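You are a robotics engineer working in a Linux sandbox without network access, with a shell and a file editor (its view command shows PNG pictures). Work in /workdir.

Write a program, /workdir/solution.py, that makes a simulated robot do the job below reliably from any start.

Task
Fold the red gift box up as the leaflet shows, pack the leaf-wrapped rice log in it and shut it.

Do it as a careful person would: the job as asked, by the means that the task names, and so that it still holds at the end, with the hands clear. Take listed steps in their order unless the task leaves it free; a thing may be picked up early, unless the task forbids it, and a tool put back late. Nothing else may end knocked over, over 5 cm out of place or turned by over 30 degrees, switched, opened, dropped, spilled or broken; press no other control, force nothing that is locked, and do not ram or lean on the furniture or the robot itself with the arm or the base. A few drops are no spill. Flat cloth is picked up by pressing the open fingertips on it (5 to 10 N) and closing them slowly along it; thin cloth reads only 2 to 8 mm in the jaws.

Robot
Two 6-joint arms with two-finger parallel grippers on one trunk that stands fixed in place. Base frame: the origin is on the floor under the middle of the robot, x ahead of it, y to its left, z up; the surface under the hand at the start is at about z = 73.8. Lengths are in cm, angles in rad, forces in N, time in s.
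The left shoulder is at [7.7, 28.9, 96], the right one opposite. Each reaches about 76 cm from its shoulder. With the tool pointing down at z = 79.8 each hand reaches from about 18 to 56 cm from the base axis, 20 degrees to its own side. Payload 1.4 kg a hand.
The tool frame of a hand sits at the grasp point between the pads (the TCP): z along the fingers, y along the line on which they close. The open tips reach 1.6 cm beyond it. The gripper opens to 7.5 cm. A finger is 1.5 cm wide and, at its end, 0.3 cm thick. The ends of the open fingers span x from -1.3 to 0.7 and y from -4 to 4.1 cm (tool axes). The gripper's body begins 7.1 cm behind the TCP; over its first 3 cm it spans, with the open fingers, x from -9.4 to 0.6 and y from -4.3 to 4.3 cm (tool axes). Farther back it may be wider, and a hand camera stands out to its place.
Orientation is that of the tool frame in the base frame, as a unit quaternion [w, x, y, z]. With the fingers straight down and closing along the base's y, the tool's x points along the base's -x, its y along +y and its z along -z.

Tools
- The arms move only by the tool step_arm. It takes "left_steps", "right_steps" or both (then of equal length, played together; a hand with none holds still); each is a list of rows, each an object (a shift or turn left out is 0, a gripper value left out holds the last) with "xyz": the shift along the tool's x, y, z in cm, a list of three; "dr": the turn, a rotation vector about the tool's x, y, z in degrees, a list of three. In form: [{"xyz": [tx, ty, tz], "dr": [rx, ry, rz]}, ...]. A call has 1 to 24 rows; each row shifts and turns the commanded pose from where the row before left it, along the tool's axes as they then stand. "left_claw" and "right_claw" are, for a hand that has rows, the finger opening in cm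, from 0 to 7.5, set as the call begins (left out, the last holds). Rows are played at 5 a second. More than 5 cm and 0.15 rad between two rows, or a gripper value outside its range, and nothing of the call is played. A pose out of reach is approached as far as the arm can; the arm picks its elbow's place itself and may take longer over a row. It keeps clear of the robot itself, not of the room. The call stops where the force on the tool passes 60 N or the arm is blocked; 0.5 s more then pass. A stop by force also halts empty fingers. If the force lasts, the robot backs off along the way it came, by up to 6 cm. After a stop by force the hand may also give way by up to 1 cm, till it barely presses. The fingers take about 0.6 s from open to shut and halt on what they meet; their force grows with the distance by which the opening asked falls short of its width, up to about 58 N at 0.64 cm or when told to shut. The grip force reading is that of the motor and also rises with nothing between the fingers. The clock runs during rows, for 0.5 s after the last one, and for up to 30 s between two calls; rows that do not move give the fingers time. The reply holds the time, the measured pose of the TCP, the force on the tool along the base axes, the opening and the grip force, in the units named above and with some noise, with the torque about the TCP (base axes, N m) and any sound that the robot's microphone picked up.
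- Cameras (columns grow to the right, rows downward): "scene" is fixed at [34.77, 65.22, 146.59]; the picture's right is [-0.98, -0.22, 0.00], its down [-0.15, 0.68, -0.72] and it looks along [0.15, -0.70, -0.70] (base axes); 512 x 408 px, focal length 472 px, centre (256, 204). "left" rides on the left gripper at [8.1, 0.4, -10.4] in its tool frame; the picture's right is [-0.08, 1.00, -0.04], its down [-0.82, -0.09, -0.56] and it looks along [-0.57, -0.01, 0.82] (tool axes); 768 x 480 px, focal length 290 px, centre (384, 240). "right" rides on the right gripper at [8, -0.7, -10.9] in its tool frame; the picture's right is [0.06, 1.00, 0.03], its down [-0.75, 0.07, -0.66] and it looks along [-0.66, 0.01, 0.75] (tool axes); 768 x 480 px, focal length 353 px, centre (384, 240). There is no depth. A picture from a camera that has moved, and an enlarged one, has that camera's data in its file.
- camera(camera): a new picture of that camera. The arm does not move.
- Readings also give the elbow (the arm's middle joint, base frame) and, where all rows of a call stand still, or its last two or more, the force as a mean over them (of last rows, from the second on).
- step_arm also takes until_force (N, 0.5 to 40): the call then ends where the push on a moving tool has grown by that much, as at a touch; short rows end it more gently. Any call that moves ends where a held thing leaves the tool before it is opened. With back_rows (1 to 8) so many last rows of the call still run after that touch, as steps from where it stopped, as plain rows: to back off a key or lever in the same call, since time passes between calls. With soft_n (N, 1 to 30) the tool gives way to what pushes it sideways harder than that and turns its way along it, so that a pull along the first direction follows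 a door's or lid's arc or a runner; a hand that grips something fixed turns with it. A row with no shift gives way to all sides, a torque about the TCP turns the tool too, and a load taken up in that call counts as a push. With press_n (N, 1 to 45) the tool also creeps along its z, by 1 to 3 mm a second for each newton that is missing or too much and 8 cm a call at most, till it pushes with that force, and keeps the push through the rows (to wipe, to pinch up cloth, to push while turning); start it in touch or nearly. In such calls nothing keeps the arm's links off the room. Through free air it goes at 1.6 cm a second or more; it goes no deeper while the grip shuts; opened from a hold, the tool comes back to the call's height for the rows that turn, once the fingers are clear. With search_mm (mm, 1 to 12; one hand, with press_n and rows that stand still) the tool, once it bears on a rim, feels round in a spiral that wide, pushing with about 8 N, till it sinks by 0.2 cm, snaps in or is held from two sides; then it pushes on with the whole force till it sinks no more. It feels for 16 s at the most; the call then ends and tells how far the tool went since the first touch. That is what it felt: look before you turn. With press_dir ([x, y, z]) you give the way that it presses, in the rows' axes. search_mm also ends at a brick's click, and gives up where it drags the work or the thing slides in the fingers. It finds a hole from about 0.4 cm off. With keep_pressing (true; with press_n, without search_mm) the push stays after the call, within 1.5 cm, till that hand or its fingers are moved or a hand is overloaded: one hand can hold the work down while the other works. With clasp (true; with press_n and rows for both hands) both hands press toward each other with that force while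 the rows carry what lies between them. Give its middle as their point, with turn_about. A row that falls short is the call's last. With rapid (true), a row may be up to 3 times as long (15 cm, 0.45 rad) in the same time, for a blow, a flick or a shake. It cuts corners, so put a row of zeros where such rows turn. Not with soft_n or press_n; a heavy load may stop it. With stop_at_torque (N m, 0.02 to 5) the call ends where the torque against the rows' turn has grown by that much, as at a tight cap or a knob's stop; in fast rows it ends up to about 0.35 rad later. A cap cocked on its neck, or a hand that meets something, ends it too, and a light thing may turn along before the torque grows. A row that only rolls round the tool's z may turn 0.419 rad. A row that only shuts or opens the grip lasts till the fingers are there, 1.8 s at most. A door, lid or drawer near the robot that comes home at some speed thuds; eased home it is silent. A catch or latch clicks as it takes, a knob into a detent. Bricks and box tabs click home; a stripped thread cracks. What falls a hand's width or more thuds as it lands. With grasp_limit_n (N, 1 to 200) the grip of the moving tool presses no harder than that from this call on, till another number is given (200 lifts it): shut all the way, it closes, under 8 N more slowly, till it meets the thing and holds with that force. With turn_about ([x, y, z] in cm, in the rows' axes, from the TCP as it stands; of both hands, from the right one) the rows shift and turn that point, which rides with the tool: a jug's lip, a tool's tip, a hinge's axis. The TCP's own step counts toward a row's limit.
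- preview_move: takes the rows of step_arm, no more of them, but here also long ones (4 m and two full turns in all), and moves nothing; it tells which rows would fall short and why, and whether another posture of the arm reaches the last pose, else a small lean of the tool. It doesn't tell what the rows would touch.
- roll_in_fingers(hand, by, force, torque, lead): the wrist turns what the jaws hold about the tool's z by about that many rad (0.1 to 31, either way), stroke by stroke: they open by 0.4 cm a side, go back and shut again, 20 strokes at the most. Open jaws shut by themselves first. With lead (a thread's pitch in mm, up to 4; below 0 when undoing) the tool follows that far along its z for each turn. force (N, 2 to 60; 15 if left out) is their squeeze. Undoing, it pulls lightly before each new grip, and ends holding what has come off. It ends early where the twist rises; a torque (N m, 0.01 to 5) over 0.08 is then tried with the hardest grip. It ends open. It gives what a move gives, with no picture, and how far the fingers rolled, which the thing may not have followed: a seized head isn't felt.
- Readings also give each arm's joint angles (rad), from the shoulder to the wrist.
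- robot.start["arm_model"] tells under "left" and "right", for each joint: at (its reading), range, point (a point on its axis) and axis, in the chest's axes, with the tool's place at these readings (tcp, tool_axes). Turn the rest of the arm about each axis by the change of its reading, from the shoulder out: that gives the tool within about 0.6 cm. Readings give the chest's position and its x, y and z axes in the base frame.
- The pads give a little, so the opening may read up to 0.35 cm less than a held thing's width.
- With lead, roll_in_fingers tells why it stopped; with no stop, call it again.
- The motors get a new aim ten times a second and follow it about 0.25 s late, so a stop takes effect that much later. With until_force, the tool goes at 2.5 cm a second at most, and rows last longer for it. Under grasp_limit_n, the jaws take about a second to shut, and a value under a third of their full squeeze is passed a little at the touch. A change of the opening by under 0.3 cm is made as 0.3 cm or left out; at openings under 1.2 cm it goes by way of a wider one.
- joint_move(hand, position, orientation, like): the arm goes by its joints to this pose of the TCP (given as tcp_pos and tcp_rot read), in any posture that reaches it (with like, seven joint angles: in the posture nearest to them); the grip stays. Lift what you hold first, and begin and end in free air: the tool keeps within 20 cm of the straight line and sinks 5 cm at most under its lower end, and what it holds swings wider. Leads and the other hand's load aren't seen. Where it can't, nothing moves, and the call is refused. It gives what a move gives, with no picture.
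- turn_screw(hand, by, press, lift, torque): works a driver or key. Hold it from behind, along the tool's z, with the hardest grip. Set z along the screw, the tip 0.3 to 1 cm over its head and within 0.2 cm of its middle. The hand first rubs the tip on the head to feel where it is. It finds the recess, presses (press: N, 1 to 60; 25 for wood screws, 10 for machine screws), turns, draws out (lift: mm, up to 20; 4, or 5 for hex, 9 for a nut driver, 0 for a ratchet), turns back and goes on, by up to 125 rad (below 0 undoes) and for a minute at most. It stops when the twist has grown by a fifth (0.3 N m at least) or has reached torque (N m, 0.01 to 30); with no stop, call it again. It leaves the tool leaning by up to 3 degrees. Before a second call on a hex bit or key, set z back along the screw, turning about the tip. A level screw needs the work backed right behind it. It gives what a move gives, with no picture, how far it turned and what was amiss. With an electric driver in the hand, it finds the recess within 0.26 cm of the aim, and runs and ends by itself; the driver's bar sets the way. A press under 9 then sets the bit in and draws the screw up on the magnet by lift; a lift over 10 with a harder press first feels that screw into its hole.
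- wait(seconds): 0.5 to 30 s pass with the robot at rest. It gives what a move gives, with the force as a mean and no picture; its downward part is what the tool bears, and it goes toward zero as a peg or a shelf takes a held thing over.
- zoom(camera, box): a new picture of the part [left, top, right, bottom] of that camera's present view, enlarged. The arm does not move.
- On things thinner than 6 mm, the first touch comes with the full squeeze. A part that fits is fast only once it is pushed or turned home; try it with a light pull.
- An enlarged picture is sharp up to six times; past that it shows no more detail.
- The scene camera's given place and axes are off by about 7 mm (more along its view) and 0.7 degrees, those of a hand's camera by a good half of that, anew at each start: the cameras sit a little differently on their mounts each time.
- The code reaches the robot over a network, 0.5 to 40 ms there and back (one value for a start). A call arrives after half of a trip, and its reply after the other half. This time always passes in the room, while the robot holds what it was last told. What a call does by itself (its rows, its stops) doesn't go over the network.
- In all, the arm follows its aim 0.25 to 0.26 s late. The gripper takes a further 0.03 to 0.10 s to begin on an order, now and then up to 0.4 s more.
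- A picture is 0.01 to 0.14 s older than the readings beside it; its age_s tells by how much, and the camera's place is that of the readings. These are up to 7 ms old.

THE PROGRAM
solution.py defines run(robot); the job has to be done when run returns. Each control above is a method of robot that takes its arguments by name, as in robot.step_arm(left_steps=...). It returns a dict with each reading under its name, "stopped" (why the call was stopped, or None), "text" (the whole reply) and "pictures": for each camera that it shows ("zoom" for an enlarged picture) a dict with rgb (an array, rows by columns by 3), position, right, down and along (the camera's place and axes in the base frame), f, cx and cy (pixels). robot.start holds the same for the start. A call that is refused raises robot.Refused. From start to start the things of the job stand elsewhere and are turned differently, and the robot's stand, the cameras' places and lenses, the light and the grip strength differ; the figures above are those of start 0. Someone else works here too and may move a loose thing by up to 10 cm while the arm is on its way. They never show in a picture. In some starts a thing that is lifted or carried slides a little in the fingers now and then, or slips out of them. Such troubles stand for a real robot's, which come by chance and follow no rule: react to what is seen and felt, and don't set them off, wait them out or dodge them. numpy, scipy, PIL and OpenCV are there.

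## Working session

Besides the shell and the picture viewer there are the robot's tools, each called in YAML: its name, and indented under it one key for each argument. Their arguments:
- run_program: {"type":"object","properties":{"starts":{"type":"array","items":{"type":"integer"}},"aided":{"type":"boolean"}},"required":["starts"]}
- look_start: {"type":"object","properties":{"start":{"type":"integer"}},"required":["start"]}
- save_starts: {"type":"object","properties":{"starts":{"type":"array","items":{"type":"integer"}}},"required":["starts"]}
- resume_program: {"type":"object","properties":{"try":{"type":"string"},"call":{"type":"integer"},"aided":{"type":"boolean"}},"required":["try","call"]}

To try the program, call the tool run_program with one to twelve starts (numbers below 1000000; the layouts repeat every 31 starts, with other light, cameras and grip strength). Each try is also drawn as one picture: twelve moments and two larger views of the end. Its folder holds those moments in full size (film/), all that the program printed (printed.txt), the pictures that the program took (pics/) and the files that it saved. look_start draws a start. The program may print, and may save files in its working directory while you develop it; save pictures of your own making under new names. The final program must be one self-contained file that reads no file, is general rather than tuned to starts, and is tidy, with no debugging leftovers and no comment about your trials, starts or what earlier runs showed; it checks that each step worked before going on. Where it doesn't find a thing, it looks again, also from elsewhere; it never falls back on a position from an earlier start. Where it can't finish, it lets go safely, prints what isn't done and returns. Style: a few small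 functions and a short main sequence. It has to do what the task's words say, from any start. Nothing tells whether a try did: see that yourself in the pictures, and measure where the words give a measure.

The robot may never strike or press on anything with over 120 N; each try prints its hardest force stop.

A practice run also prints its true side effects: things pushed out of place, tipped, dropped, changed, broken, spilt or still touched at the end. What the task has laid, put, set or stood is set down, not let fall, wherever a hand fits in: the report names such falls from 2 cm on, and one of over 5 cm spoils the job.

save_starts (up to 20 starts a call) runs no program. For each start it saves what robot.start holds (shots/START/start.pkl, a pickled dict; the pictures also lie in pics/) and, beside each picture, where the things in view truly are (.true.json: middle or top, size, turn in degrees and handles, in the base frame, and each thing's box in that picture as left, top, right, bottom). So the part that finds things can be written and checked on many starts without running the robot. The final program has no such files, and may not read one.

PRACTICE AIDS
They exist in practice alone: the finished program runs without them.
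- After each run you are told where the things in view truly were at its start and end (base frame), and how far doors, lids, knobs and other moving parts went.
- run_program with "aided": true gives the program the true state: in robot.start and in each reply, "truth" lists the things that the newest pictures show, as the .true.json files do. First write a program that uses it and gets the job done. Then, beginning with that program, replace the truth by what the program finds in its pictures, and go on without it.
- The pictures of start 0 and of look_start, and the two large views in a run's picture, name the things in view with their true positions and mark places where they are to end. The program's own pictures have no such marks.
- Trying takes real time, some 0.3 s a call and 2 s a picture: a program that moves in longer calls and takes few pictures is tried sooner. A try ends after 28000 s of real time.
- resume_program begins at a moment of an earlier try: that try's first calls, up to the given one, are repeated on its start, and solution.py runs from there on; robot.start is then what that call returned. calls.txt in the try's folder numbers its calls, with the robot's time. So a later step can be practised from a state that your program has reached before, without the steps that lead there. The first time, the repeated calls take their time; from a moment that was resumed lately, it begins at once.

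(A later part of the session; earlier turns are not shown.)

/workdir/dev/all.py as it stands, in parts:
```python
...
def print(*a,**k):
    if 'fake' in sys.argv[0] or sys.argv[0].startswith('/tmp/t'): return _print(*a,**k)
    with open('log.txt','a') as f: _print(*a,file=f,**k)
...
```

```bash
cd /workdir; cat dev/f_fold.py dev/g_lid.py
```

```text
# ------------------------------------------------------------------ folding

def hold_down(rig, arm, p, R, opening=0):
    fly(rig, arm, (p + 9 * UP, R), opening)
    rig.move(arm, [(p + UP, R), (p, R), arm.pressing(p, R, -11 * UP)], 1.5)


def by_finger(point, R, opening, way):
    """The hand's pose that puts at `point` the fingertip which lies toward `way`."""
    return point - R[:, 1] * np.sign(R[:, 1] @ way) * opening / 2, R


def pry(rig, arm, box, name, along, camera, bend, hold=0, most=58):
    """Bend a flap up from a panel that lies flat: one fingertip presses behind the crease,
    the other squeezes the flap, and the hand tips over."""
    _, crease, way, corners = PANELS[name]
    outward, angle = np.degrees(np.arctan2(way[1], way[0])), box.slope(name)
    out, crease = heading(box.heading + outward), box.at(*crease + along * np.cross(UP, way))
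    span = ((corners - PANELS[name][1]) @ way).max() * np.cos(np.radians(angle))
    opening, press = 7.5 if angle > 60 else min(span + 1.8, 7.5), 22 if angle < 4 else 10

    def axes(lean):
        return box.hand(camera, lean, outward, 6)

    def tipped(lean, press, share=0.0):
        return arm.pressing(*by_finger(pivot, axes(lean), arm.opening, -out), -press * UP, pivot + share * arm.opening * out)

    def tell(): print('|%.2f %.2f t%.1f'%(arm.opening,((arm.tip()[0]-crease)@out-arm.opening/2*abs(arm.tip()[1][:,1]@out)),np.degrees(np.arcsin(arm.tip()[1][:,2]@out))),'F%.0f g%.0f'%(arm.force[2],rig.reply[arm.name+'_grip_force']),end=' ')
    p = crease + (0 if angle > 60 else span + 0.5 - opening / 2) * out + CARD * UP
    fly(rig, arm, (p + 7.5 * UP, axes(4)), opening)
    landing = arm.pressing(p, axes(-1.5), -press * UP, p - opening / 4 * out) if angle < 4 else arm.pressing(p, axes(-1.5), -5 * UP)
    rig.move(arm, [(p + 0.5 * UP, axes(-1.5)), landing], 1.0)
    rig.grip(arm, 0, grasp_limit_n=7 if angle < 4 else 4)
    pivot = (arm.tip()[0] - out * arm.opening / 2) * [1, 1, 0] + CARD * UP
    print('   pry',name,round(angle),round(bend),end=' '); tell()
    if arm.opening < 1:
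        rig.grip(arm, 0, grasp_limit_n=15)
        way = [tipped(lean, 1.5) for lean in np.linspace(-5, min(bend - 90, 61), 10)]
        back = way[::-1]
    else:
        top = np.clip(bend - angle - 6, 15, most)
        way = [tipped(-1.5, press, share) for share in np.linspace(0.25, 0, 14) if angle < 4]
        way += [tipped(lean, np.interp(lean, [10, 40], [press, 10])) for lean in np.r_[-1.5:6:0.35 if angle < 4 else 2, 8:top:3.5, top]]
        back = [tipped(lean, 3) for lean in np.r_[top:top / 2:-6]]
    rig.move(arm, way, rest=5 * hold); tell()
    rig.move(arm, back); tell()
    rig.grip(arm, min(arm.opening + 2, 7.5), grasp_limit_n=200)
    rig.move(arm, [(arm.tip()[0] + 7.5 * UP, None)]); print()


def lay_wall_over(rig, box, bend):
    """Hold the base with the left hand and press the front wall down toward it with the right."""
    arm, R = rig.right, box.hand(90, 48, 0, 14)

    def on_wall(angle, off=0.25):
        u, z, _ = 4.0 * heading(angle) + off * heading(angle - 90)
        return box.at(-5.09 - u, 1.5, z + CARD / 2), R

    hold_down(rig, rig.left, box.at(2.8, 2.5), box.hand(90, 22, 180, 10))
    fly(rig, arm, on_wall(box.angles["front"], 2), 0)
    way = [on_wall(angle) for angle in np.linspace(box.angles["front"], bend, 8)]
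    rig.move(arm, way + [arm.pressing(*way[-1], -3 * UP)], 1.0, rest=20); own(rig,arm,'over %d'%bend,rig.left)
    rig.move(arm, way[::-1] + [on_wall(85, 3)], 1.5)
    lift_off(rig, rig.left)


def lift_off(rig, arm, far=8.0):
    p, R = arm.tip()
    rig.move(arm, [(p, R), (p + far * UP, R)], 1.5)


def on_lid(box, wall, slope, far, radius=5.71):
    """The left hand's pose `far` up a lid of some slope, when the back wall stands at an angle."""
    u, z, _ = radius * heading(wall) + far * heading(slope)
    return box.at(5.09 + u, 2.5, z + CARD / 2), box.hand(90, 90 - slope, 180, 26 if radius < 6 else 14)


def lift_lid(rig, box):
    """Pinch the tuck flap and draw it up, taut, until the jaws can slide down over the lid."""
    arm, edge = rig.left, 15.67 + 5.22 * np.cos(np.radians(box.angles["tuck"]))
    before, under = (by_finger(*on_lid(box, 0.3, 33, 0, radius), 2.6, -UP) for radius in (edge + 2, edge - 1.7))
    fly(rig, arm, (before[0] + 7 * UP, before[1]), 2.6)
    rig.move(arm, [before, under], 1.2, rest=1)
    rig.move(arm, [on_lid(box, 0, 33, 3.5, 15.67)], claw=0, grasp_limit_n=20)
    way = [on_lid(box, angle, 33 + 0.7 * angle, 3.5, 15.67 + angle / 130) for angle in range(10, 81, 10)]
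    rig.move(arm, way, 1.5, rest=15); own(rig,arm,'up',rig.right)
    rig.move(arm, way[:2:-1], 1.5)
    rig.grip(arm, 4.5, grasp_limit_n=200); own(rig,arm,'off',rig.right)


def bend_back_wall(rig, box, wall, slope, bend, hold):
    """Clamp the lid, press the back wall on its crease with it and swing it in past upright."""
    arm, along, push = rig.left, heading(box.heading), 3.0
    rig.move(arm, [on_lid(box, wall, slope, 13), on_lid(box, wall, slope, 8.2)], 1.5, rest=1)
    rig.grip(arm, 0, grasp_limit_n=25)
    p, R = on_lid(box, wall, slope, 0)
    down = (p - on_lid(box, wall, slope, 1)[0]) @ R
    far = (p - arm.tip()[0]) @ R @ down
    for angle in [*range(int(wall) + 15, 90, 15), 96, 106, 112, 113, 124, 136, bend, bend]:
        radial, tangent = (along * u + UP * z for u, z, _ in (heading(angle), heading(angle + 90)))
        p, R = on_lid(box, angle, np.interp(angle, [wall, 96, 113, 150], [slope, 72, 77, 114]), far)
        press = np.interp(angle, [80, 100, 113, 130, 148], [0, 5, 10, 7, 3])
        rig.move(arm, [arm.pressing(p, R, push * tangent - press * radial, p + far * R @ down)], 1.0)
        if angle == 113:
            shot(rig,box,'leaving',rig.right,(8,0))
            rig.move(rig.right, [(box.at(0.5, 2.5, 2), None), (box.at(-1, 2.5, 7), None)], 1.5)
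            stand_by(rig, rig.right)
        hinge = arm.tip()[0] + far * arm.tip()[1] @ down - box.at(5.09, 0, CARD / 2)
        if angle > 120:
            slid = hinge @ along + np.sqrt(max(5.65 ** 2 - hinge[2] ** 2, 1))
            box, hinge = box.changed(slid * along), hinge - slid * along
        push = np.clip(push - 1.2 * hinge @ tangent, 0, 7)
        if angle>95: shot(rig,box,'%d push %.1f far %.2f a %.0f %s'%(angle,push,far,np.degrees(np.arctan2(hinge[2],hinge@along)),box.place),None,(8,0))
    rig.grip(arm, None, 5 * hold + 1)
    rig.move(arm, [on_lid(box, *pose, far + 0.3) for pose in np.linspace((bend, 110), (88, 86), 7)], 1.2)
    rig.grip(arm, 4.5, grasp_limit_n=200)
    rig.move(arm, [on_lid(box, 88, 86, 11), on_lid(box, 88, 88, 16.5)])


def turn_box(rig, box, goal):
    """Take the box by its front wall and slide it round to a place."""
    def held(place):
        return Box(place).at(-5.2, 4, 3), Box(place).hand(90, slant=12)

    (p, R), arm = held(box.place), rig.left
    fly(rig, arm, (p + 6 * UP, R), 4)
    rig.move(arm, [(p, R)], 1.5, rest=1)
    rig.grip(arm, 0, grasp_limit_n=25)
    rig.move(arm, [held(place) for place in np.linspace(box.place, goal, 15)], 1.0, rest=2)
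    rig.grip(arm, 3, grasp_limit_n=200)
    lift_off(rig, arm, 6)


def fold_ear(rig, arm, box, wall, bend, hold):
    """Sweep an ear in with the shut fingertips, low down, while the other hand holds the box."""
    side, end = arm.side, -1 if wall == "front" else 1

    def pose(angle, aside=0.0):
        out, inward, _ = 3.3 * heading(angle) + 0.5 * heading(angle - 90)
        u, z, _ = 1.4 * heading(box.angles[wall]) + max(inward, 0) * heading(box.angles[wall] + 90)
        yaw, lean = (np.interp(angle, [30, 120, 160], part) for part in (
            ([25, 8, 2], [55, 55, 48]) if wall == "front" else ([0, 28, 50], [55, 53, 48])))
        return (box.at(end * (5.09 + u - min(inward, 0)), side * (8.85 + out + aside), z + 0.7 * aside),
                box.hand(180 + side * yaw, lean, side * (yaw - 90)))

    first = box.angles[f"{arm.name} {wall} ear"] - 25
    fly(rig, arm, pose(first, 5), 0)
    way = [pose(angle) for angle in np.linspace(first, bend, 10)]
    rig.move(arm, way + [arm.pressing(*way[-1], 1.2 * end * heading(box.heading))], 1.0, rest=5 * hold); own(rig,arm,'ear %s'%(way[-1][0]-arm.tip()[0]))
    rig.move(arm, [pose(115), pose(90), pose(80, 7)], 1.5)


def hold_ear(rig, arm, box, wall):
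    """Pinch an ear and tip it down onto the base, which stands its wall upright."""
    end, upright = (-1, 0) if wall == "front" else (1, max(24, 100 - box.angles[wall]))
    last = min(93, 134 - upright)

    def pose(angle):
        u, z, _ = 2.6 * heading(angle) + 2.8 * heading(angle + 90)
        return box.at(end * (5.09 + u), 8.9 * arm.side, z), box.hand(180, slant=upright + end * (angle - 90))

    p, R = pose(box.angles[wall])
    fly(rig, arm, (p + 6 * UP, R), 5)
    rig.move(arm, [(p, R)], 1.5, rest=1)
    rig.grip(arm, 0, grasp_limit_n=15)
    rig.move(arm, [pose(last), arm.pressing(*pose(last), -4 * UP)], 0.7); own(rig,arm,'pressed')
    (p, R), axis, crease = arm.tip(), heading(box.heading + 90 * end), box.at(5.09 * end, 8.9 * arm.side, CARD / 2)
    for turn in np.radians(np.arange(0, 12, 1.5)):
        back = rot(axis * turn)
        rig.move(arm, [arm.pressing(crease + back @ (p - crease), back @ R, -4 * UP, crease)])
        if rotvec(arm.tip()[1] @ R.T) @ axis > np.radians(3):
            break
    own(rig,arm,'eased')


def at_side(arm, box, v, z, lean=57, opening=0):
    """The hand's pose that puts its inner fingertip at a point of the plane in which its side of the box rolls up."""
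    R = box.hand(180, lean, -90 * arm.side, 32 if opening else np.interp(z, [1, 7], [14, 32]))
    return by_finger(box.at(1.3, arm.side * v, z), R, opening, heading(box.heading - 90 * arm.side))


def work_side(rig, arm, box, steps):
    for step in steps:
        rig.move(arm, [at_side(arm, box, *step)], 1.0, claw=step[3], grasp_limit_n=200); own(rig,arm,str(step[:2]),rig.holder)


def scoop_side(rig, arm, box):
    """Get under a side's lifted edge and swing it up toward the ears."""
    edge = 15.27 + 5.53 * np.cos(np.radians(box.slope(arm.name + " inner")))
    fly(rig, arm, at_side(arm, box, edge + 1.2, 5), 0)
    way = [(edge + 1.2, 0.1), (edge - 1.8, 0), (edge - 2, 2.5), (18, 5), (16.3, 7.2), (14.4, 8.5), (12.4, 9.3), (10, 9.4), (7.8, 9.3)]
    rig.move(arm, [at_side(arm, box, *step) for step in way], 1.0, rest=10); own(rig,arm,'up',rig.holder)
    rig.move(arm, [at_side(arm, box, 17, 10)], 1.5)


def tip_side(rig, arm, box):
    """Back the outer wall with one fingertip and tip the inner wall over the ears with the other."""
    fly(rig, arm, at_side(arm, box, 16.5, 8.5, 55, 5.6), 5.6)
    work_side(rig, arm, box, [(13, 8.8, 55, 5.6), (8.4, 9.6, 55, 5.6), (6.2, 9.2, 52, 5.6), (4.8, 8, 39, 5.6)])


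def iron_side(rig, arm, box):
    """Back the outer wall with one fingertip and press the narrow top strip flat on the ears with the other finger."""
    fly(rig, arm, at_side(arm, box, 13, 8, 62, 4.4), 4.4)
    work_side(rig, arm, box, [(7.1, 7.8, 62, 4.4), (7.1, 5.4, 62, 4.4)])
    force = 3 * heading(box.heading - 90 * arm.side) - 20 * UP
    way = [arm.pressing(*at_side(arm, box, 7.1, 5.1, 62, 4.4), share * force, box.at(2, 8.7 * arm.side, 5.9)) for share in (0, 0.3, 0.6, 1)]
    rig.move(arm, way, 1.0, rest=12); own(rig,arm,'iron %s %s'%(arm.tip()[0]-way[0][0],np.degrees(rotvec(arm.tip()[1]@way[0][1].T)).round()),rig.holder)
    rig.move(arm, way[::-1], 1.5)
    work_side(rig, arm, box, [(5.5, 6.7, 40, 4.8)])


def lock_side(rig, arm, box):
    """Swing the inner wall down, squeeze it home and stroke it into its slot."""
    work_side(rig, arm, box, [(4.2, 5.8, 14, 5.2), (4.6, 4.2, 4, 4.7), (5.5, 2.5, 2, 3.8), (6.4, 1.4, 0, 2.9), (7.4, 2, 0, 1.8)])
    rig.move(arm, [at_side(arm, box, 8.5, 2.2, 0, 0.7)], 0.4, claw=0, grasp_limit_n=30, rest=8); own(rig,arm,'shut %.2f'%arm.opening,rig.holder)
    rig.move(arm, [arm.pressing(*at_side(arm, box, 8.5, 1, 0, 0.7), -12 * UP)], 0.4, claw=0, grasp_limit_n=4, rest=3); own(rig,arm,'slide %.2f'%arm.opening,rig.holder)
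    work_side(rig, arm, box, [(4.8, 2.5, 5, 7.5)])
    lift_off(rig, arm)


def hold_side(rig, arm, box):
    """Pinch a finished side wall and press the box on the table with it."""
    p, R = box.at(-1.2, 8.83 * arm.side, 2.5), box.hand(180, slant=36)
    fly(rig, arm, (p + 6 * UP, R), 4)
    rig.move(arm, [(p, R)], 1.5, rest=1)
    rig.grip(arm, 0, grasp_limit_n=15)
    rig.move(arm, [arm.pressing(p, R, -4 * UP)])


def pack_log(rig, box):
    """Carry the log low to the box's side, over the wall and down onto the base."""
    arm, (p, R) = pick_log(rig, lambda log: [(rig.right, plan_carry(rig.right, log, [np.r_[box.at(0.6, 0)[:2], box.place[2] + np.pi / 2]], (0,)))])
    beside = p + 18 * heading(box.heading + 90 * arm.side)
    way = [(arm.tip(arm.aim)[0] + 1.8 * UP, None), (beside + 1.8 * UP, R), (beside + 7.6 * UP, R), (p + 7.6 * UP, R)]
    rig.move(arm, way, 1.5, rest=1); shot(rig,box,'over %.2f'%arm.opening,arm)
    if arm.opening > 3:
        rig.move(arm, [(p + CARD * UP, R)], 1.2, rest=1); shot(rig,box,'down %.2f'%arm.opening,arm)
    let_go(rig, arm, arm.opening + 1.0)

# ------------------------------------------------------------------ the lid

def at_wing(arm, box, v, ahead, opening):
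    """The hand's pose beside the upright lid, with its front fingertip `ahead` of the lid's plane."""
    return by_finger(box.at(5.1 - ahead, arm.side * v, 10.7), box.hand(90 * arm.side, slant=64), opening, -heading(box.heading))


def work_wing(rig, arm, box, steps):
    for step in steps:
        rig.move(arm, [at_wing(arm, box, *step)], 1.0, claw=step[2], grasp_limit_n=200)


def hold_wing(rig, arm, box):
    """Gather the lid upright by a flat wing and pinch that."""
    ahead = 3.75 + 6 * np.tan(np.radians(box.angles["lid"]))
    fly(rig, arm, at_wing(arm, box, 16, ahead, 7.5), 7.5)
    work_wing(rig, arm, box, [(7.5, ahead, 7.5), (7.5, 2, 4), (7.5, 0, 0)])


def hold_tuck(rig, arm, box):
    """Pinch the tuck flap and stand the lid upright with it."""
    def pose(lid, far):
        u, z, _ = 9.96 * heading(90 + lid) + far * heading(90 + lid + box.angles["tuck"])
        return box.at(5.1 + u, 2 * arm.side, 5.8 + z), box.hand(90 * arm.side, lid + box.angles["tuck"])

    fly(rig, arm, pose(box.angles["lid"], 8), 4)
    rig.move(arm, [pose(box.angles["lid"], 1.5)], 1.5)
    rig.grip(arm, 0, grasp_limit_n=30)
    rig.move(arm, [pose(0, 1.5)])


def draw_back(rig, arm, opening, far):
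    rig.grip(arm, opening, grasp_limit_n=200)
    p, R = arm.tip()
    rig.move(arm, [(p - far * R[:, 2], R)], 1.5)


def fold_wing(rig, arm, box, gap):
    """Sweep a wing round from behind with the jaws open and squeeze it toward the lid."""
    holder = rig.arms[arm is rig.left]
    hold_tuck(rig, holder, box)
    fly(rig, arm, at_wing(arm, box, 16, -1.5, 5.2), 5.2)
    for step in [(12, -1.5, 5.2), (11.6, 1.5, 5.2), (10.4, 3, 5.2), (8.3, 3.6, 5.2), (5.9, 3.1, 4.4), (5.9, 1.8, 2.3), (5.9, gap - 0.1, gap)]:
        work_wing(rig, arm, box, [step])
    rig.grip(arm, None, 20); own(rig,arm,'wing %.2f'%arm.opening,holder)
    work_wing(rig, arm, box, [(6, 2.8, 4), (16, 2.8, 4)])
    draw_back(rig, holder, 4, 6.5)


def on_tuck(box, lid, tuck, lean, far, off=0.0):
    """The left hand's pose with its shut fingertips on the outside of the tuck flap, for given bends of lid and flap."""
    u, z, _ = 9.96 * heading(90 + lid) + far * heading(90 + lid + tuck) + (0.2 + off) * heading(lid + tuck)
    return box.at(5.15 + u, 2.5, 5.8 + z), box.hand(90, lean, 0, 25)


def fold_tuck(rig, box, bend):
    arm, first = rig.left, box.angles["tuck"]
    way = [on_tuck(box, 0, tuck, np.interp(tuck, [75, 120], [3, 35]), 4.5) for tuck in np.linspace(first, bend, 9)]
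    fly(rig, arm, on_tuck(box, 0, first, 5, 4.5, 2.5), 0)
    rig.move(arm, way, 1.0); own(rig,arm,'tuck',rig.right)
    rig.grip(arm, None, 10)
    rig.move(arm, way[:3:-1] + [(way[4][0] + 5 * UP, None)], 1.5)


def shut_lid(rig, box, bend):
    """Straddle the tuck flap's crease: one fingertip keeps the flap bent in while the other lowers the lid."""
    arm, back = rig.left, heading(box.heading)

    def lid_point(lid, far):
        u, z, _ = far * heading(90 + lid) + 0.1 * heading(lid)
        return box.at(5.1 + u, 2.5, 5.8 + z)

    def straddle(lid, tuck, off=0.0):
        p, R = on_tuck(box, lid, tuck, max(lid + tuck / 2 - 90, 3, 14 - 0.4 * lid), 3.3, off)
        normal = np.cross(heading(box.heading + 90), lid_point(lid, 1) - lid_point(lid, 0))
        opening = np.clip(abs((lid_point(lid, 0) - p) @ normal / (R[:, 1] @ normal)), 2.7, 4.5)
        return by_finger(p, R, opening, -back), opening

    first, lead = (box.angles["lid"], box.angles["tuck"]), np.zeros(3)
    steps = [straddle(*step) for step in (*np.linspace(first, (np.clip(first[0] + 6, 32, 50), bend - 10), 5), (54, bend), (68, bend))]
    steps += [(by_finger(lid_point(lid, 6.7), box.hand(90, lean, 0, 25), opening, back), opening)
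              for lid, lean, opening in ((71, 25, 3.8), (75, 10, 4.4), (82, -5, 4.9), (90, -12, 4.9))]
    fly(rig, arm, *straddle(*first, 3))
    for (p, R), opening in steps:
        rig.move(arm, [(p + lead, R)], 0.8, claw=opening); own(rig,arm,'%s %.1f'%(p-arm.tip()[0],opening))
        lead = np.clip(lead + 0.6 * (p - arm.tip()[0]), -1.2, 1.2)
    rig.move(arm, [arm.pressing(p, R, -4 * UP)], 0.8, rest=40); shot(rig,box,'pressed',arm,(0,0))
    lift_off(rig, arm)
```

resume_program:
  try: "082_start9"
  call: 450
  aided: true

```text
start 9: the program ran to its end; ended at 1770 s after 650 calls; force stops 0; side effects: none; picture: runs/083_start9/film.png
truly, at the start (base frame, cm): red gift box middle [34.0, 15.9, 75.0], turned -149.0 degrees; leaf-wrapped rice log middle [39.8, -15.7, 77.1], turned 148.0 degrees; red gift box inside top [34.2, 15.6, 75.1], turned -149.0 degrees; filter chamber middle [34.9, -42.4, 77.5], turned -50.0 degrees; red gift box front wall middle [29.9, 22.7, 75.0], turned to -0.0 degrees (shut 90.0, open 0.0); red gift box left front ear middle [39.4, 28.3, 75.0], turned to -0.0 degrees (shut 90.0, open 0.0); red gift box left outer wall middle [44.2, 22.1, 75.0], turned to -0.0 degrees (shut 90.0, open 0.0); red gift box back wall middle [38.1, 9.1, 75.0], turned to -0.1 degrees (shut 90.0, open 0.0); glass with sweet milk middle [29.9, -57.3, 78.9], turned -107.0 degrees; red gift box left wall top middle [46.8, 23.7, 75.0], turned to -0.0 degrees (shut 90.0, open 0.0); red gift box right front ear middle [20.5, 16.8, 75.0], turned to -0.0 degrees (shut 90.0, open 0.0); red gift box right outer wall middle [23.8, 9.7, 75.0], turned to -0.0 degrees (shut 90.0, open 0.0); red gift box left back ear middle [47.5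, 15.0, 75.1], turned to -0.0 degrees (shut 90.0, open 0.0); red gift box left inner wall middle [49.4, 25.3, 75.0], turned to -0.0 degrees (shut 90.0, open 0.0); red gift box right back ear middle [28.6, 3.5, 75.0], turned to -0.0 degrees (shut 90.0, open 0.0); red gift box right wall top middle [21.1, 8.1, 75.0], turned to -0.0 degrees (shut 90.0, open 0.0)
truly, at the end (base frame, cm): red gift box middle [38.7, 0.0, 75.0], turned -72.0 degrees; leaf-wrapped rice log middle [61.5, -18.9, 77.1], turned 144.0 degrees; red gift box inside top [39.0, 0.2, 75.1], turned -72.0 degrees; red gift box left wall top middle [34.7, 12.1, 79.8], turned to 31.5 degrees (shut 90.0, open 0.0); red gift box left inner wall middle [35.5, 9.7, 81.1], turned to 73.4 degrees (shut 90.0, open 0.0); red gift box left lid wing middle [44.4, 12.8, 84.6], turned to -1.3 degrees (shut 90.0, open 0.0); red gift box left outer wall middle [35.3, 10.4, 77.3], turned to 51.7 degrees (shut 90.0, open 0.0); red gift box left front ear middle [33.0, 7.5, 77.8], turned to 89.0 degrees (shut 90.0, open 0.0); red gift box right front ear middle [38.5, -9.4, 77.8], turned to 88.7 degrees (shut 90.0, open 0.0); filter chamber middle [34.9, -42.4, 77.5], turned -50.0 degrees; red gift box left back ear middle [39.2, 9.5, 78.1], turned to 88.9 degrees (shut 90.0, open 0.0); red gift box right inner wall middle [44.2, -17.0, 76.0], turned to 18.7 degrees (shut 90.0, open 0.0); red gift box right wall top middle [43.3, -14.3, 75.1], turned to 0.6 degrees (shut 90.0, open 0.0); red gift box right outer wall middle [42.3, -11.3, 75.0], turned to 0.1 degrees (shut 90.0, open 0.0); red gift box right lid wing middle [50.8, -6.9, 84.6], turned to 0.0 degrees (shut 90.0, open 0.0); red gift box front wall middle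 [33.7, -1.6, 77.9], turned to 87.1 degrees (shut 90.0, open 0.0)
truly, parts that move: red gift box front wall turns from 90 (shut) to 0 (open) degrees: -0 at the start, -0 to 150 on the way, 87.1 at the end; red gift box left front ear turns from 90 (shut) to 0 (open) degrees: -0 at the start, -27.7 to 172 on the way, 89 at the end; red gift box left outer wall turns from 90 (shut) to 0 (open) degrees: -0 at the start, -1.3 to 90.5 on the way, 51.7 at the end; red gift box back wall turns from 90 (shut) to 0 (open) degrees: -0.1 at the start, -1.2 to 144.3 on the way, 79.3 at the end; red gift box left wall top turns from 90 (shut) to 0 (open) degrees: -0 at the start, -4.6 to 56.5 on the way, 31.5 at the end; red gift box right front ear turns from 90 (shut) to 0 (open) degrees: -0 at the start, -27.7 to 172 on the way, 88.7 at the end; red gift box right outer wall turns from 90 (shut) to 0 (open) degrees: -0 at the start, -0.1 to 1.1 on the way, 0.1 at the end; red gift box left back ear turns from 90 (shut) to 0 (open) degrees: -0 at the start, -7.6 to 162.6 on the way, 88.9 at the end
```

```bash
cd /workdir; cut -c1-200 runs/083_start9/log.txt | head -90
```

```text
#455 pressed tip [40.79 -6.35  1.92] aim [40.32 -6.72  0.86] F [-1. -1.  4.] box [42.5, 3.0, 75.1] 1 t1 F=92 B=63 lid=-23 tuck=12 eFL=98 eFR=90 eBL=92 eBR=94 iL=19? iR=19
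#459 eased tip [41.3  -6.04  1.96] aim [40.8  -6.34  1.13] F [5. 2. 4.] box [43.2, 3.2, 75.1] 0 t0 F=90 eFR=89
#465 survey [44.1  2.9] 0  {} box [43.2, 3.2, 75.0] 0 t0 F=89
#470 pressed tip [46.19 -6.1   2.22] aim [43.99 -7.16 -0.01] F [2. 1. 6.] box [43.3, 3.3, 75.1] -1 t0 F=88 B=92 eBR=89
#474 eased tip [46.39 -6.17  2.33] aim [44.22 -6.92  0.18] F [-2. -2.  4.] box [43.3, 3.4, 75.0] -1 t0 B=89
#477 survey [44.   2.8] -1  {} box [43.3, 3.4, 75.0] -1 t0 
#481 up tip [45.33 10.76  9.37] aim [45.43 10.42  9.23] F [-1.  0.  2.] box [42.8, 3.1, 75.0] 3 t0 eBR=92 oL=86 tL=7 iL=31
#486 survey [43.3  2.6] 2  {} box [42.8, 3.1, 75.0] 3 t0 oL=44 iL=20?
#489 (13, 8.8) tip [43.74 17.52  6.46] aim [43.85 17.06  6.47] F [0. 1. 0.] box [42.8, 3.1, 75.0] 3 t0 oL=60 tL=2
#491 (8.4, 9.6) tip [44.21 12.82  7.42] aim [44.54 12.42  7.67] F [-5.  3.  3.] box [42.8, 3.1, 75.0] 3 t0 oL=87 tL=4 iL=23
#493 (6.2, 9.2) tip [44.31 10.83  6.92] aim [44.4  10.36  7.1 ] F [-2.  2.  0.] box [42.7, 3.0, 75.0] 3 t0 eBR=93 oL=90 tL=11 iL=38
#495 (4.8, 8) tip [44.52 10.    6.62] aim [44.53  9.41  6.64] F [ 1.  0. -2.] box [42.7, 3.0, 75.0] 3 t0 tL=17 iL=51
#497 (4.2, 5.8) tip [44.53  9.49  5.5 ] aim [44.27  9.25  5.01] F [-6.  3.  1.] box [42.7, 2.9, 75.0] 4 t0 iL=81
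#499 (4.6, 4.2) tip [44.55  9.55  4.4 ] aim [44.25  9.47  3.91] F [-3.  3.  1.] box [42.7, 2.8, 75.0] 4 t0 tL=16 iL=101
#501 (5.5, 2.5) tip [44.52 10.12  2.54] aim [44.12 10.35  1.97] F [ 1. -1.  2.] box [42.6, 2.7, 75.0] 4 t0 eFL=91 eBR=94 oL=88 tL=14 iL=127
#503 (6.4, 1.4) tip [44.36 10.34  1.58] aim [44.22 10.4   1.27] F [-1.  1.  2.] box [42.7, 2.6, 75.0] 4 t0 eFL=90 eBL=90 oL=90 iL=140
#505 (7.4, 2) tip [43.77 10.9   1.83] aim [43.91 11.35  1.98] F [ 2. -2. -3.] box [42.4, 2.5, 75.1] 6 t0 eBR=96 tL=32 iL=134
#507 shut 0.55 tip [44.18 11.69  1.92] aim [44.36 11.59  2.31] F [ 1. -1. -1.] box [42.6, 2.8, 75.1] 4 t0 eBR=94 tL=55 iL=125
#509 slide 0.63 tip [43.5  11.57  0.47] aim [38.86 13.74 -3.05] F [ 0. -0. 11.] box [42.5, 2.8, 75.0] 5 t0 tL=56 iL=124
#511 (4.8, 2.5) tip [44.39 11.24  2.29] aim [44.74 10.96  2.68] F [-2.  1. -2.] box [43.0, 2.6, 75.0] 2 t0 eFL=89 eBL=89 eBR=92 oL=86 tL=38 iL=98
#516 survey [43.6  2.4] 1  {eBL:89>81} box [43.1, 2.8, 75.0] 1 t0 eBR=91 oL=52? tL=30? iL=73
#519 (7.1, 7.8) tip [44.8  10.86  5.76] aim [44.93 10.32  5.85] F [-1.  2.  1.] box [42.3, 2.2, 75.1] 7 t0 eBR=97 oL=86
#521 (7.1, 5.4) tip [44.91 10.73  3.57] aim [44.99 10.57  3.44] F [0. 2. 5.] box [42.1, 2.1, 75.0] 9 t0 eBR=99 oL=84 tL=35 iL=86
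#524 iron [-0.48  0.11 -0.51] [-0.  3.  1.] tip [44.24 10.64  2.64] aim [36.48 12.73 -6.2 ] F [-0.  1. 19.] box [42.0, 2.1, 75.0] 9 t0 oL=83 tL=39 iL=87
#527 (5.5, 6.7) tip [44.57 10.19  4.85] aim [45.    9.53  5.55] F [-1.  2. -5.] box [41.9, 2.0, 75.1] 10 t0 eBR=100 oL=78 tL=31 iL=76
#529 (4.2, 5.8) tip [44.64  9.51  5.09] aim [44.72  9.01  5.01] F [-6.  3.  1.] box [41.9, 2.0, 75.1] 10 t0 oL=82 iL=79
#531 (4.6, 4.2) tip [44.69  9.47  4.12] aim [44.7   9.23  3.9 ] F [-3.  3.  1.] box [41.9, 2.0, 75.0] 10 t0 oL=85 tL=34 iL=91
#533 (5.5, 2.5) tip [44.88  9.97  2.48] aim [44.58 10.11  1.96] F [ 1. -1.  2.] box [41.9, 2.0, 75.0] 10 t0 eFL=90 eBL=90 oL=88 tL=40 iL=106
#535 (6.4, 1.4) tip [44.93 10.14  1.67] aim [44.99  9.98  1.37] F [-1.  1.  1.] box [42.0, 2.0, 75.0] 9 t0 eBR=99 oL=89 tL=42 iL=114
#537 (7.4, 2) tip [44.53 10.85  1.93] aim [44.39 11.14  1.98] F [ 3. -2. -1.] box [42.0, 1.9, 75.0] 10 t0 eBR=100 oL=90 tL=45 iL=124
#539 shut 0.59 tip [45.28 11.47  2.1 ] aim [44.86 11.32  2.32] F [ 3. -2. -1.] box [42.3, 2.6, 75.1] 6 t1 eBR=96 tL=55 iL=125
#541 slide 0.74 tip [44.29 11.41  0.46] aim [39.28 13.54 -3.15] F [-1.  1. 11.] box [42.1, 2.5, 75.0] 7 t0 eBR=97 tL=56 iL=124
#543 (4.8, 2.5) tip [44.95 10.99  2.26] aim [45.22 10.72  2.68] F [-1.  0. -2.] box [42.4, 2.1, 75.0] 7 t0 eFL=89 eBL=89 oL=86 tL=38 iL=99
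#548 survey [43.1  1.9] 6  {eFR:89>100} box [42.5, 2.3, 75.0] 6 t0 lid=-25 eBR=96 oL=52? tL=31? iL=73
#551 (7.1, 7.8) tip [43.8  10.47  5.76] aim [43.9   9.9   5.93] F [1. 2. 4.] box [41.6, 1.5, 75.0] 12 t0 eBR=102 oL=86
#553 (7.1, 5.4) tip [43.84 10.53  3.61] aim [43.85 10.16  3.46] F [-2. -1.  0.] box [41.5, 1.5, 75.0] 13 t0 eBR=103 oL=81 tL=35 iL=87
#556 iron [-0.49  0.02 -0.49] [-1.  3.  1.] tip [43.11 10.16  2.66] aim [34.87 12.64 -6.49] F [ 1.  0. 19.] box [41.5, 1.4, 75.0] 13 t0 oL=83 tL=28 iL=97
#559 (5.5, 6.7) tip [43.46  9.78  4.91] aim [43.92  9.13  5.55] F [ 1.  1. -4.] box [41.4, 1.3, 75.1] 14 t0 B=90 eBR=104 oL=76 tL=30 iL=76
#561 (4.2, 5.8) tip [43.6   9.1   5.05] aim [43.69  8.62  5.02] F [-4.  3.  0.] box [41.4, 1.3, 75.0] 14 t0 oL=82 tL=32 iL=80
#563 (4.6, 4.2) tip [43.73  9.18  4.11] aim [43.66  8.84  3.91] F [-1.  0.  2.] box [41.4, 1.3, 75.0] 14 t0 oL=84 tL=35 iL=91
#565 (5.5, 2.5) tip [43.75  9.56  2.46] aim [43.53  9.72  1.98] F [-1. -0.  2.] box [41.4, 1.3, 75.0] 14 t0 eFL=90 oL=88 tL=40 iL=106
   !! 566  left hand oor: row 1 (row 1: the arm would meet the other arm; short by 0.6 cm and 0.035 rad)
#568 (6.4, 1.4) tip [43.71  9.66  2.39] aim [43.72  9.7   2.36] F [ 3. -2. -1.] box [41.4, 1.3, 75.0] 14 t0 tL=41 iL=112
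#570 (7.4, 2) tip [43.64 10.29  2.18] aim [43.51 10.68  1.74] F [-1.  0.  1.] box [41.4, 1.3, 75.0] 14 t0 eBL=90 oL=90 tL=45 iL=122
#572 shut 0.59 tip [44.21 11.25  2.19] aim [43.53 10.96  2.31] F [ 5. -2. -1.] box [41.6, 2.2, 75.1] 11 t0 eBR=100 tL=54 iL=125
#574 slide 0.74 tip [43.27 11.08  0.52] aim [38.37 13.07 -2.95] F [ 1. -1. 11.] box [41.4, 2.1, 75.0] 12 t0 B=89 eBR=101 tL=56 iL=124
#576 (4.8, 2.5) tip [43.79 10.41  2.36] aim [43.99 10.36  2.63] F [-1.  0. -1.] box [41.7, 1.7, 75.0] 11 t0 B=90 eFL=89 eBL=89 oL=85 tL=37 iL=93 wL=-2
#581 survey [42.7  1.8] 11  {eFR:89>102} box [41.8, 1.8, 75.0] 11 t0 lid=-26 eBR=100 oL=52? tL=31? iL=73
#584 (7.1, 7.8) tip [42.57 10.02  5.66] aim [42.65  9.79  5.86] F [-1.  3.  1.] box [41.5, 1.6, 75.0] 12 t0 eFL=90 eBL=90 eBR=102 oL=90
#586 (7.1, 5.4) tip [42.63  9.98  3.69] aim [42.68 10.02  3.49] F [-2.  2.  5.] box [41.2, 1.3, 75.0] 15 t0 eBR=105 oL=88 tL=36 iL=86
#589 iron [-0.4  -0.07 -0.53] [-0.  2.  0.] tip [42.    9.95  2.62] aim [33.16 12.89 -6.9 ] F [-1.  1. 21.] box [41.1, 1.3, 75.0] 15 t0 eFL=89 eBL=89 oL=83 tL=42 iL=84
#592 (5.5, 6.7) tip [42.36  9.35  4.68] aim [42.8   9.01  5.54] F [-1.  1. -3.] box [41.0, 1.1, 75.0] 16 t0 eBR=106 oL=79 tL=32 iL=77
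#594 (4.2, 5.8) tip [42.49  8.7   4.96] aim [42.62  8.52  5.03] F [-5.  6.  1.] box [41.0, 1.1, 75.0] 16 t0 oL=82 iL=80
#596 (4.6, 4.2) tip [42.61  8.75  4.11] aim [42.57  8.72  3.93] F [-4.  4.  2.] box [41.0, 1.1, 75.0] 16 t0 oL=85 tL=35 iL=90
   !! 597  left hand oor: row 1 (row 1: the arm would meet the other arm; short by 0.8 cm and 0.017 rad)
#599 (5.5, 2.5) tip [42.63  8.8   4.08] aim [42.6   8.77  4.05] F [ 1.  0. -1.] box [41.0, 1.1, 75.0] 16 t0 eFL=90 eBL=90 oL=90 tL=36 iL=93
   !! 600  left hand oor: row 1 (row 1: the arm would meet the other arm; short by 0.9 cm and 0.017 rad)
#602 (6.4, 1.4) tip [42.59  9.15  3.95] aim [42.57  9.07  3.93] F [ 0. -0.  1.] box [41.1, 0.9, 75.0] 16 t0 eBR=107 tL=40 iL=101
#604 (7.4, 2) tip [42.66  9.9   2.18] aim [42.25 10.41  1.61] F [1. 0. 5.] box [41.1, 0.8, 75.0] 16 t0 tL=46 iL=123
#606 shut 0.59 tip [42.95 10.86  2.18] aim [42.08 10.99  2.25] F [ 4. -2. -1.] box [41.1, 1.7, 75.1] 14 t0 eBR=104 tL=55 iL=125
#608 slide 0.70 tip [42.07 10.69  0.53] aim [37.42 12.79 -2.72] F [ 0.  0. 10.] box [41.0, 1.6, 75.0] 15 t0 eBR=105 tL=56 iL=124
#610 (4.8, 2.5) tip [42.56 10.28  2.24] aim [42.68 10.29  2.55] F [-1.  0. -1.] box [41.2, 1.5, 75.0] 15 t0 eBL=89 eBR=104 oL=85 tL=38 iL=94
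#615 survey [41.9  1.1] 14  {iL:104>101 eFR:89>98} box [41.2, 1.6, 75.0] 14 t0 eFL=89 oL=52? tL=31? iL=73
#618 (7.1, 7.8) tip [41.33  9.36  5.56] aim [41.28  9.11  5.65] F [-1.  1.  1.] box [40.4, 0.7, 75.0] 21 t0 eFL=90 eBL=90 eBR=110 oL=90
#620 (7.1, 5.4) tip [41.53  9.5   3.86] aim [41.45  9.28  3.51] F [-2. -0. -2.] box [40.4, 0.5, 75.0] 21 t0 eBR=111 oL=88 tL=36 iL=83
#623 iron [-0.45 -0.03 -0.51] [-0.  2.  0.] tip [40.71  9.27  2.64] aim [31.62 12.71 -7.29] F [-2.  2. 21.] box [40.4, 0.5, 75.0] 21 t0 eFL=89 eBL=89 oL=83 tL=41 iL=85
#626 (5.5, 6.7) tip [41.04  8.82  4.75] aim [41.58  8.29  5.53] F [-3.  3. -1.] box [40.3, 0.3, 75.0] 22 t0 eBR=112 oL=75 tL=32 iL=78
#628 (4.2, 5.8) tip [41.26  8.08  5.03] aim [41.45  7.82  5.04] F [-3.  4.  0.] box [40.3, 0.3, 75.0] 22 t0 oL=82 iL=80
#630 (4.6, 4.2) tip [41.38  8.07  4.2 ] aim [41.39  8.01  3.93] F [-3.  4. -2.] box [40.3, 0.3, 75.0] 22 t0 oL=85 tL=35 iL=90
   !! 631  left hand oor: row 1 (row 1: the arm would meet the other arm; short by 0.8 cm and 0.017 rad)
#633 (5.5, 2.5) tip [41.38  8.18  4.13] aim [41.36  8.14  4.12] F [ 1. -1.  0.] box [40.3, 0.3, 75.0] 22 t0 eFL=90 eBL=90 oL=90 tL=36 iL=93
   !! 634  left hand oor: row 1 (row 1: the arm would meet the other arm; short by 0.7 cm and 0.017 rad)
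#636 (6.4, 1.4) tip [41.21  8.58  4.  ] aim [41.23  8.49  3.97] F [ 0.  0. -0.] box [40.3, 0.1, 75.0] 23 t0 eBR=113 oL=89 tL=40 iL=102
   !! 637  left hand oor: row 2 (row 2: the arm would meet the other arm; short by 0.6 cm and 0.017 rad)
#639 (7.4, 2) tip [41.22  9.02  3.41] aim [41.21  9.    3.39] F [-0.  0.  0.] box [40.3, 0.0, 75.0] 23 t0 eBL=89 tL=45 iL=117
#641 shut 0.55 tip [42.26 10.02  3.25] aim [40.88 10.26  1.85] F [ 1. -0.  4.] box [40.8, 0.8, 75.0] 18 t0 eBL=90 eBR=108 oL=90 tL=55 iL=125
#643 slide 0.70 tip [41.28  9.81  0.54] aim [36.39 12.04 -2.55] F [ 3. -1.  8.] box [40.8, 0.7, 75.0] 18 t0 tL=56 iL=124
#645 (4.8, 2.5) tip [41.5   9.65  2.35] aim [41.35  9.62  2.49] F [-2.  0.  1.] box [40.8, 0.5, 75.0] 19 t0 eBL=89 eBR=109 oL=86 tL=39 iL=99
#650 survey [41.9  0.3] 19  {} box [40.8, 0.5, 75.0] 19 t0 eFL=89 oL=52? tL=31? iL=73
Trouble in roll_left: a side does not lock
   at [('roll_left', 1519), ('roll_side', 1488), ('until', 1394)]
#656 survey [40.   0.4] 10  {} box [39.2, 0.6, 75.0] 10 t0 B=80? eBR=94
#666 survey [41.7  3. ] 0  {eBL:89>80} box [40.9, 3.2, 75.0] 0 t0 B=77?
#671 pressed tip [39.86 -5.81  2.14] aim [39.42 -6.23  0.88] F [-7. -4.  4.] box [41.5, 3.5, 75.2] 1 t2 F=92 oL=51
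#675 eased tip [40.34 -5.62  2.1 ] aim [39.84 -5.81  1.36] F [4. 2. 4.] box [42.1, 3.6, 75.0] 1 t0 F=90
#681 survey [42.9  3.4] 1  {} box [42.1, 3.6, 75.0] 1 t0 F=89
#686 pressed tip [45.07 -5.73  2.08] aim [43.27 -6.4   0.48] F [4. 7. 2.] box [42.1, 3.7, 75.0] 1 t0 F=88 B=92 eBR=90
#690 eased tip [45.17 -5.73  2.16] aim [43.58 -6.52  0.54] F [-6. -5.  4.] box [42.1, 3.7, 75.0] 1 t0 B=88
#693 survey [42.7  3.2] 0  {} box [42.1, 3.7, 75.0] 1 t0 
#696 (7.1, 7.8) tip [44.14 11.45  5.72] aim [44.04 11.15  5.77] F [-4.  3.  4.] box [41.2, 3.1, 75.0] 7 t0 eFL=90 eBL=90 eBR=96 oL=90
```

```bash
cd /workdir; ls runs/083_start9/pics | grep -v json | head -70 | tr '\n' ' '; cat tools/show.sh; cat tools/mont.py; cat dev/c_box.py | head -90
```

```text
1002_right.png 1004_right.png 1007_right.png 1010_right.png 1012_right.png 1014_right.png 1016_right.png 1018_right.png 1020_right.png 1022_right.png 1024_right.png 1026_right.png 1029_left.png 1030_right.png 1031_zoom.png 1034_right.png 1036_right.png 1039_right.png 1042_right.png 1044_right.png 1046_right.png 1048_right.png 1050_right.png 1052_right.png 1054_right.png 1056_right.png 1058_right.png 1062_left.png 1063_right.png 1064_zoom.png 1067_right.png 1069_right.png 1072_right.png 1075_right.png 1077_right.png 1079_right.png 1081_right.png 1083_right.png 1085_right.png 1087_right.png 1089_right.png 1091_right.png 1094_left.png 1095_right.png 1096_zoom.png 1099_right.png 1101_right.png 1104_right.png 1108_right.png 1110_right.png 1112_right.png 1114_right.png 1116_right.png 1118_right.png 1120_right.png 1122_right.png 1124_right.png 1127_left.png 1128_right.png 1129_zoom.png 1133_right.png 1135_right.png 1138_right.png 1142_right.png 1144_right.png 1146_right.png 1148_right.png 1150_right.png 1152_right.png 1154_right.png #!/bin/bash
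# show.sh cols scale n1 n2 ...  (indices from the end if negative) of latest run's pics
d=${D:-$(ls -dt /workdir/runs/*/ | head -1)}
python3 - "$d" "$@" <<'P'
import sys,glob,subprocess
d,cols,scale,*idx=sys.argv[1:]
f=sorted(glob.glob(d+'/pics/*.png')); f=[x for x in f if '/000_' not in x]
sel=[]
for i in idx:
    if ':' in i: sel+=f[slice(*[int(a) if a else None for a in i.split(':')])]
    else: sel.append(f[int(i)])
print(len(f),[s.split('/')[-1][:-4] for s in sel])
subprocess.run(['python3','/workdir/tools/mont.py','/tmp/m.png',cols,scale]+sel)
P
import sys
from PIL import Image
# usage: mont.py out cols scale files...
out,cols,scale=sys.argv[1],int(sys.argv[2]),float(sys.argv[3])
ims=[Image.open(f).convert('RGB') for f in sys.argv[4:]]
W=max(i.width for i in ims);H=max(i.height for i in ims)
rows=(len(ims)+cols-1)//cols
im=Image.new('RGB',(W*cols,H*rows))
for k,i in enumerate(ims): im.paste(i,((k%cols)*W,(k//cols)*H))
if scale!=1: im=im.resize((int(im.width*scale),int(im.height*scale)),Image.LANCZOS)
im.save(out)

# ------------------------------------------------------- the box as it folds

def mirrored(half):
    return half + [(u, -v) for u, v in half[::-1]]


def lay_out_panels():
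    """Each panel's parent, a point of its crease, the way it extends from there, and its corners."""
    panels = {
        "base": (None, (0, 0), (1, 0), mirrored([(-5.09, 9.075), (5.09, 9.075)])),
        "front": ("base", (-5.09, 0), (-1, 0), mirrored(OUTLINE[1:4] + [(-5.09, 8.85)])),
        "back": ("base", (5.09, 0), (1, 0), mirrored([(5.09, 8.85), (10.8, 8.85)])),
        "lid": ("back", (10.8, 0), (1, 0), mirrored([(10.8, 8.27), (20.76, 8.27)])),
        "tuck": ("lid", (20.76, 0), (1, 0), mirrored(OUTLINE[29:35]))}
    ear = [(5.33, 8.85), (5.33, 13.3), (5.7, 13.52), (9.05, 13.52), (10.5, 11.05), (10.66, 8.85)]
    for side, sign in (("left", 1), ("right", -1)):
        for name, parent, crease, corners in (
                ("front ear", "front", 8.85, [(-u, v) for u, v in ear[::-1]]),
                ("back ear", "back", 8.85, ear),
                ("outer", "base", 9.075, [(-5.2, 9.075), (-5.2, 14.78), (5.2, 14.78), (5.2, 9.075)]),
                ("top", side + " outer", 14.78, [(-4.9, 14.78), (-4.9, 15.27), (4.9, 15.27), (4.9, 14.78)]),
                ("inner", side + " top", 15.27, [(-4.88, 15.27), (-4.6, 20.8), (4.6, 20.8), (4.88, 15.27)]),
                ("wing", "lid", 8.27, [(11.03, 8.27), (11.14, 9.05)] + OUTLINE[21:28])):
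            panels[f"{side} {name}"] = parent, (0, sign * crease), (0, sign), [(u, sign * v) for u, v in corners[::sign]]
    return {name: (parent, vec(*point, 0), vec(*way, 0), np.c_[corners, np.zeros(len(corners))])
            for name, (parent, point, way, corners) in panels.items()}


PANELS = lay_out_panels()
NAMES = list(PANELS)
RANGES = {name: (-50 if name == "lid" else -15, 100 if name in NAMES[:4] or "outer" in name else 118) for name in NAMES}


def lay_out_edges():
    """Points along all cuts and creases: place, outward direction, panel, and the crease it lies on (or -1)."""
    rows = []
    for index, (name, (_, _, _, corners)) in enumerate(PANELS.items()):
        for a, b in zip(corners, np.roll(corners, -1, 0)):
            creases = [i for i, (other, (parent, point, way, _)) in enumerate(PANELS.items())
                       if parent and name in (other, parent) and abs((a - point) @ way) + abs((b - point) @ way) < 0.02]
            count = int(np.linalg.norm(b - a) / 0.6)
            if index not in creases:
                rows += [(a + (b - a) * (i + 0.5) / count, np.cross(UP, unit(b - a)), index, max(creases, default=-1))
                         for i in range(count)]
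    return [np.array(column) for column in zip(*rows)]


def long_sides(corners):
    """Six lines that bound a panel, as columns that give a negative product with (u, v, 1) inside it."""
    outward = np.cross(UP, np.roll(corners, -1, 0) - corners)
    lines = outward - (outward * corners).sum(1)[:, None] * UP
    return lines[np.resize(np.argsort(-np.linalg.norm(outward, axis=1))[:(np.linalg.norm(outward, axis=1) > 1.3).sum()], 6)].T


EDGE_POINTS, EDGE_OUTWARD, EDGE_PANEL, EDGE_CREASE = lay_out_edges()
PANEL_SIDES = np.array([long_sides(corners) for _, _, _, corners in PANELS.values()])


class Box:
    """Where the box stands (x, y, heading of its lid side in rad) and how far each crease is bent (degrees)."""

    def __init__(self, place, angles=None):
        self.place, self.angles = np.array(place, float), dict(angles or dict.fromkeys(PANELS, 0.0))
        self.place[2] = (self.place[2] + np.pi) % (2 * np.pi) - np.pi

    @property
    def heading(self):
        return np.degrees(self.place[2])

    def at(self, u, v, z=0.0):
        return laid(self.place, (u, v, z))

    def hand(self, camera, lean=0.0, toward=0.0, slant=0.0):
        return attitude(camera + self.heading, lean, toward + self.heading, slant)

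    def slope(self, name):
        """A flap's bend, with that of the narrow strip it hangs from."""
        return self.angles[name] + (self.angles[PANELS[name][0]] if name.endswith("inner") else 0)

    def changed(self, shift=0.0, bends=()):
        box = Box(self.place + shift, self.angles)
        for name, bend in bends:
            box.angles[name] += bend
        return box

    def frames(self):
        """Axes and origin that carry each panel from the flat blank to where it is now."""
        axes, origins = [rot(UP * self.place[2])], [self.at(0, 0, CARD / 2)]
```

```bash
cd /workdir; ls runs/083_start9/pics | grep png | sort -n | head -45 | tr '\n' ' '; cd runs/083_start9/pics; F=$(ls | grep png | sort -n); echo; python3 - <<'E'
import glob,re
f=sorted(glob.glob('*.png'),key=lambda s:int(s.split('_')[0]))
print(len(f))
E
head -30 ../calls.txt | cut -c1-150; grep -n camera ../calls.txt | sed -n 1,5p
```

```text
504_zoom.png 509_right.png 513_right.png 517_left.png 518_right.png 519_zoom.png 524_right.png 528_right.png 529_left.png 530_right.png 531_zoom.png 536_right.png 539_left.png 540_right.png 541_zoom.png 544_right.png 546_right.png 548_right.png 550_right.png 552_right.png 554_right.png 556_right.png 558_right.png 560_right.png 562_right.png 564_right.png 566_right.png 569_left.png 570_right.png 571_zoom.png 574_right.png 576_right.png 580_right.png 583_right.png 585_right.png 587_right.png 589_right.png 591_right.png 593_right.png 595_right.png 597_right.png 599_right.png 602_left.png 603_right.png 604_zoom.png 
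287
1 1.8 s step_arm
2 1.8 s camera
3 2.0 s zoom
4 6.5 s step_arm
5 6.5 s camera
6 9.2 s step_arm
7 9.2 s camera
8 11.6 s step_arm
9 11.6 s camera
10 15.2 s step_arm
11 15.2 s camera
12 18.3 s step_arm
13 18.3 s camera
14 21.5 s step_arm
15 21.5 s camera
16 24.2 s step_arm
17 24.2 s camera
18 26.8 s step_arm
19 26.9 s camera
20 27.1 s zoom
21 32.3 s step_arm
22 32.4 s camera
23 34.4 s step_arm
24 34.4 s camera
25 36.6 s step_arm
26 36.6 s camera
27 40.5 s step_arm
28 40.5 s camera
29 42.9 s step_arm
30 42.9 s camera
2:2 1.8 s camera
5:5 6.5 s camera
7:7 9.2 s camera
9:9 11.6 s camera
11:11 15.2 s camera
```

```bash
cd /workdir/runs/083_start9/pics; python3 /workdir/tools/mont.py /tmp/m.png 3 0.62 550_right.png 554_right.png 558_right.png 560_right.png 562_right.png 564_right.png 574_right.png 576_right.png 580_right.png
```

```text
(no output)
```

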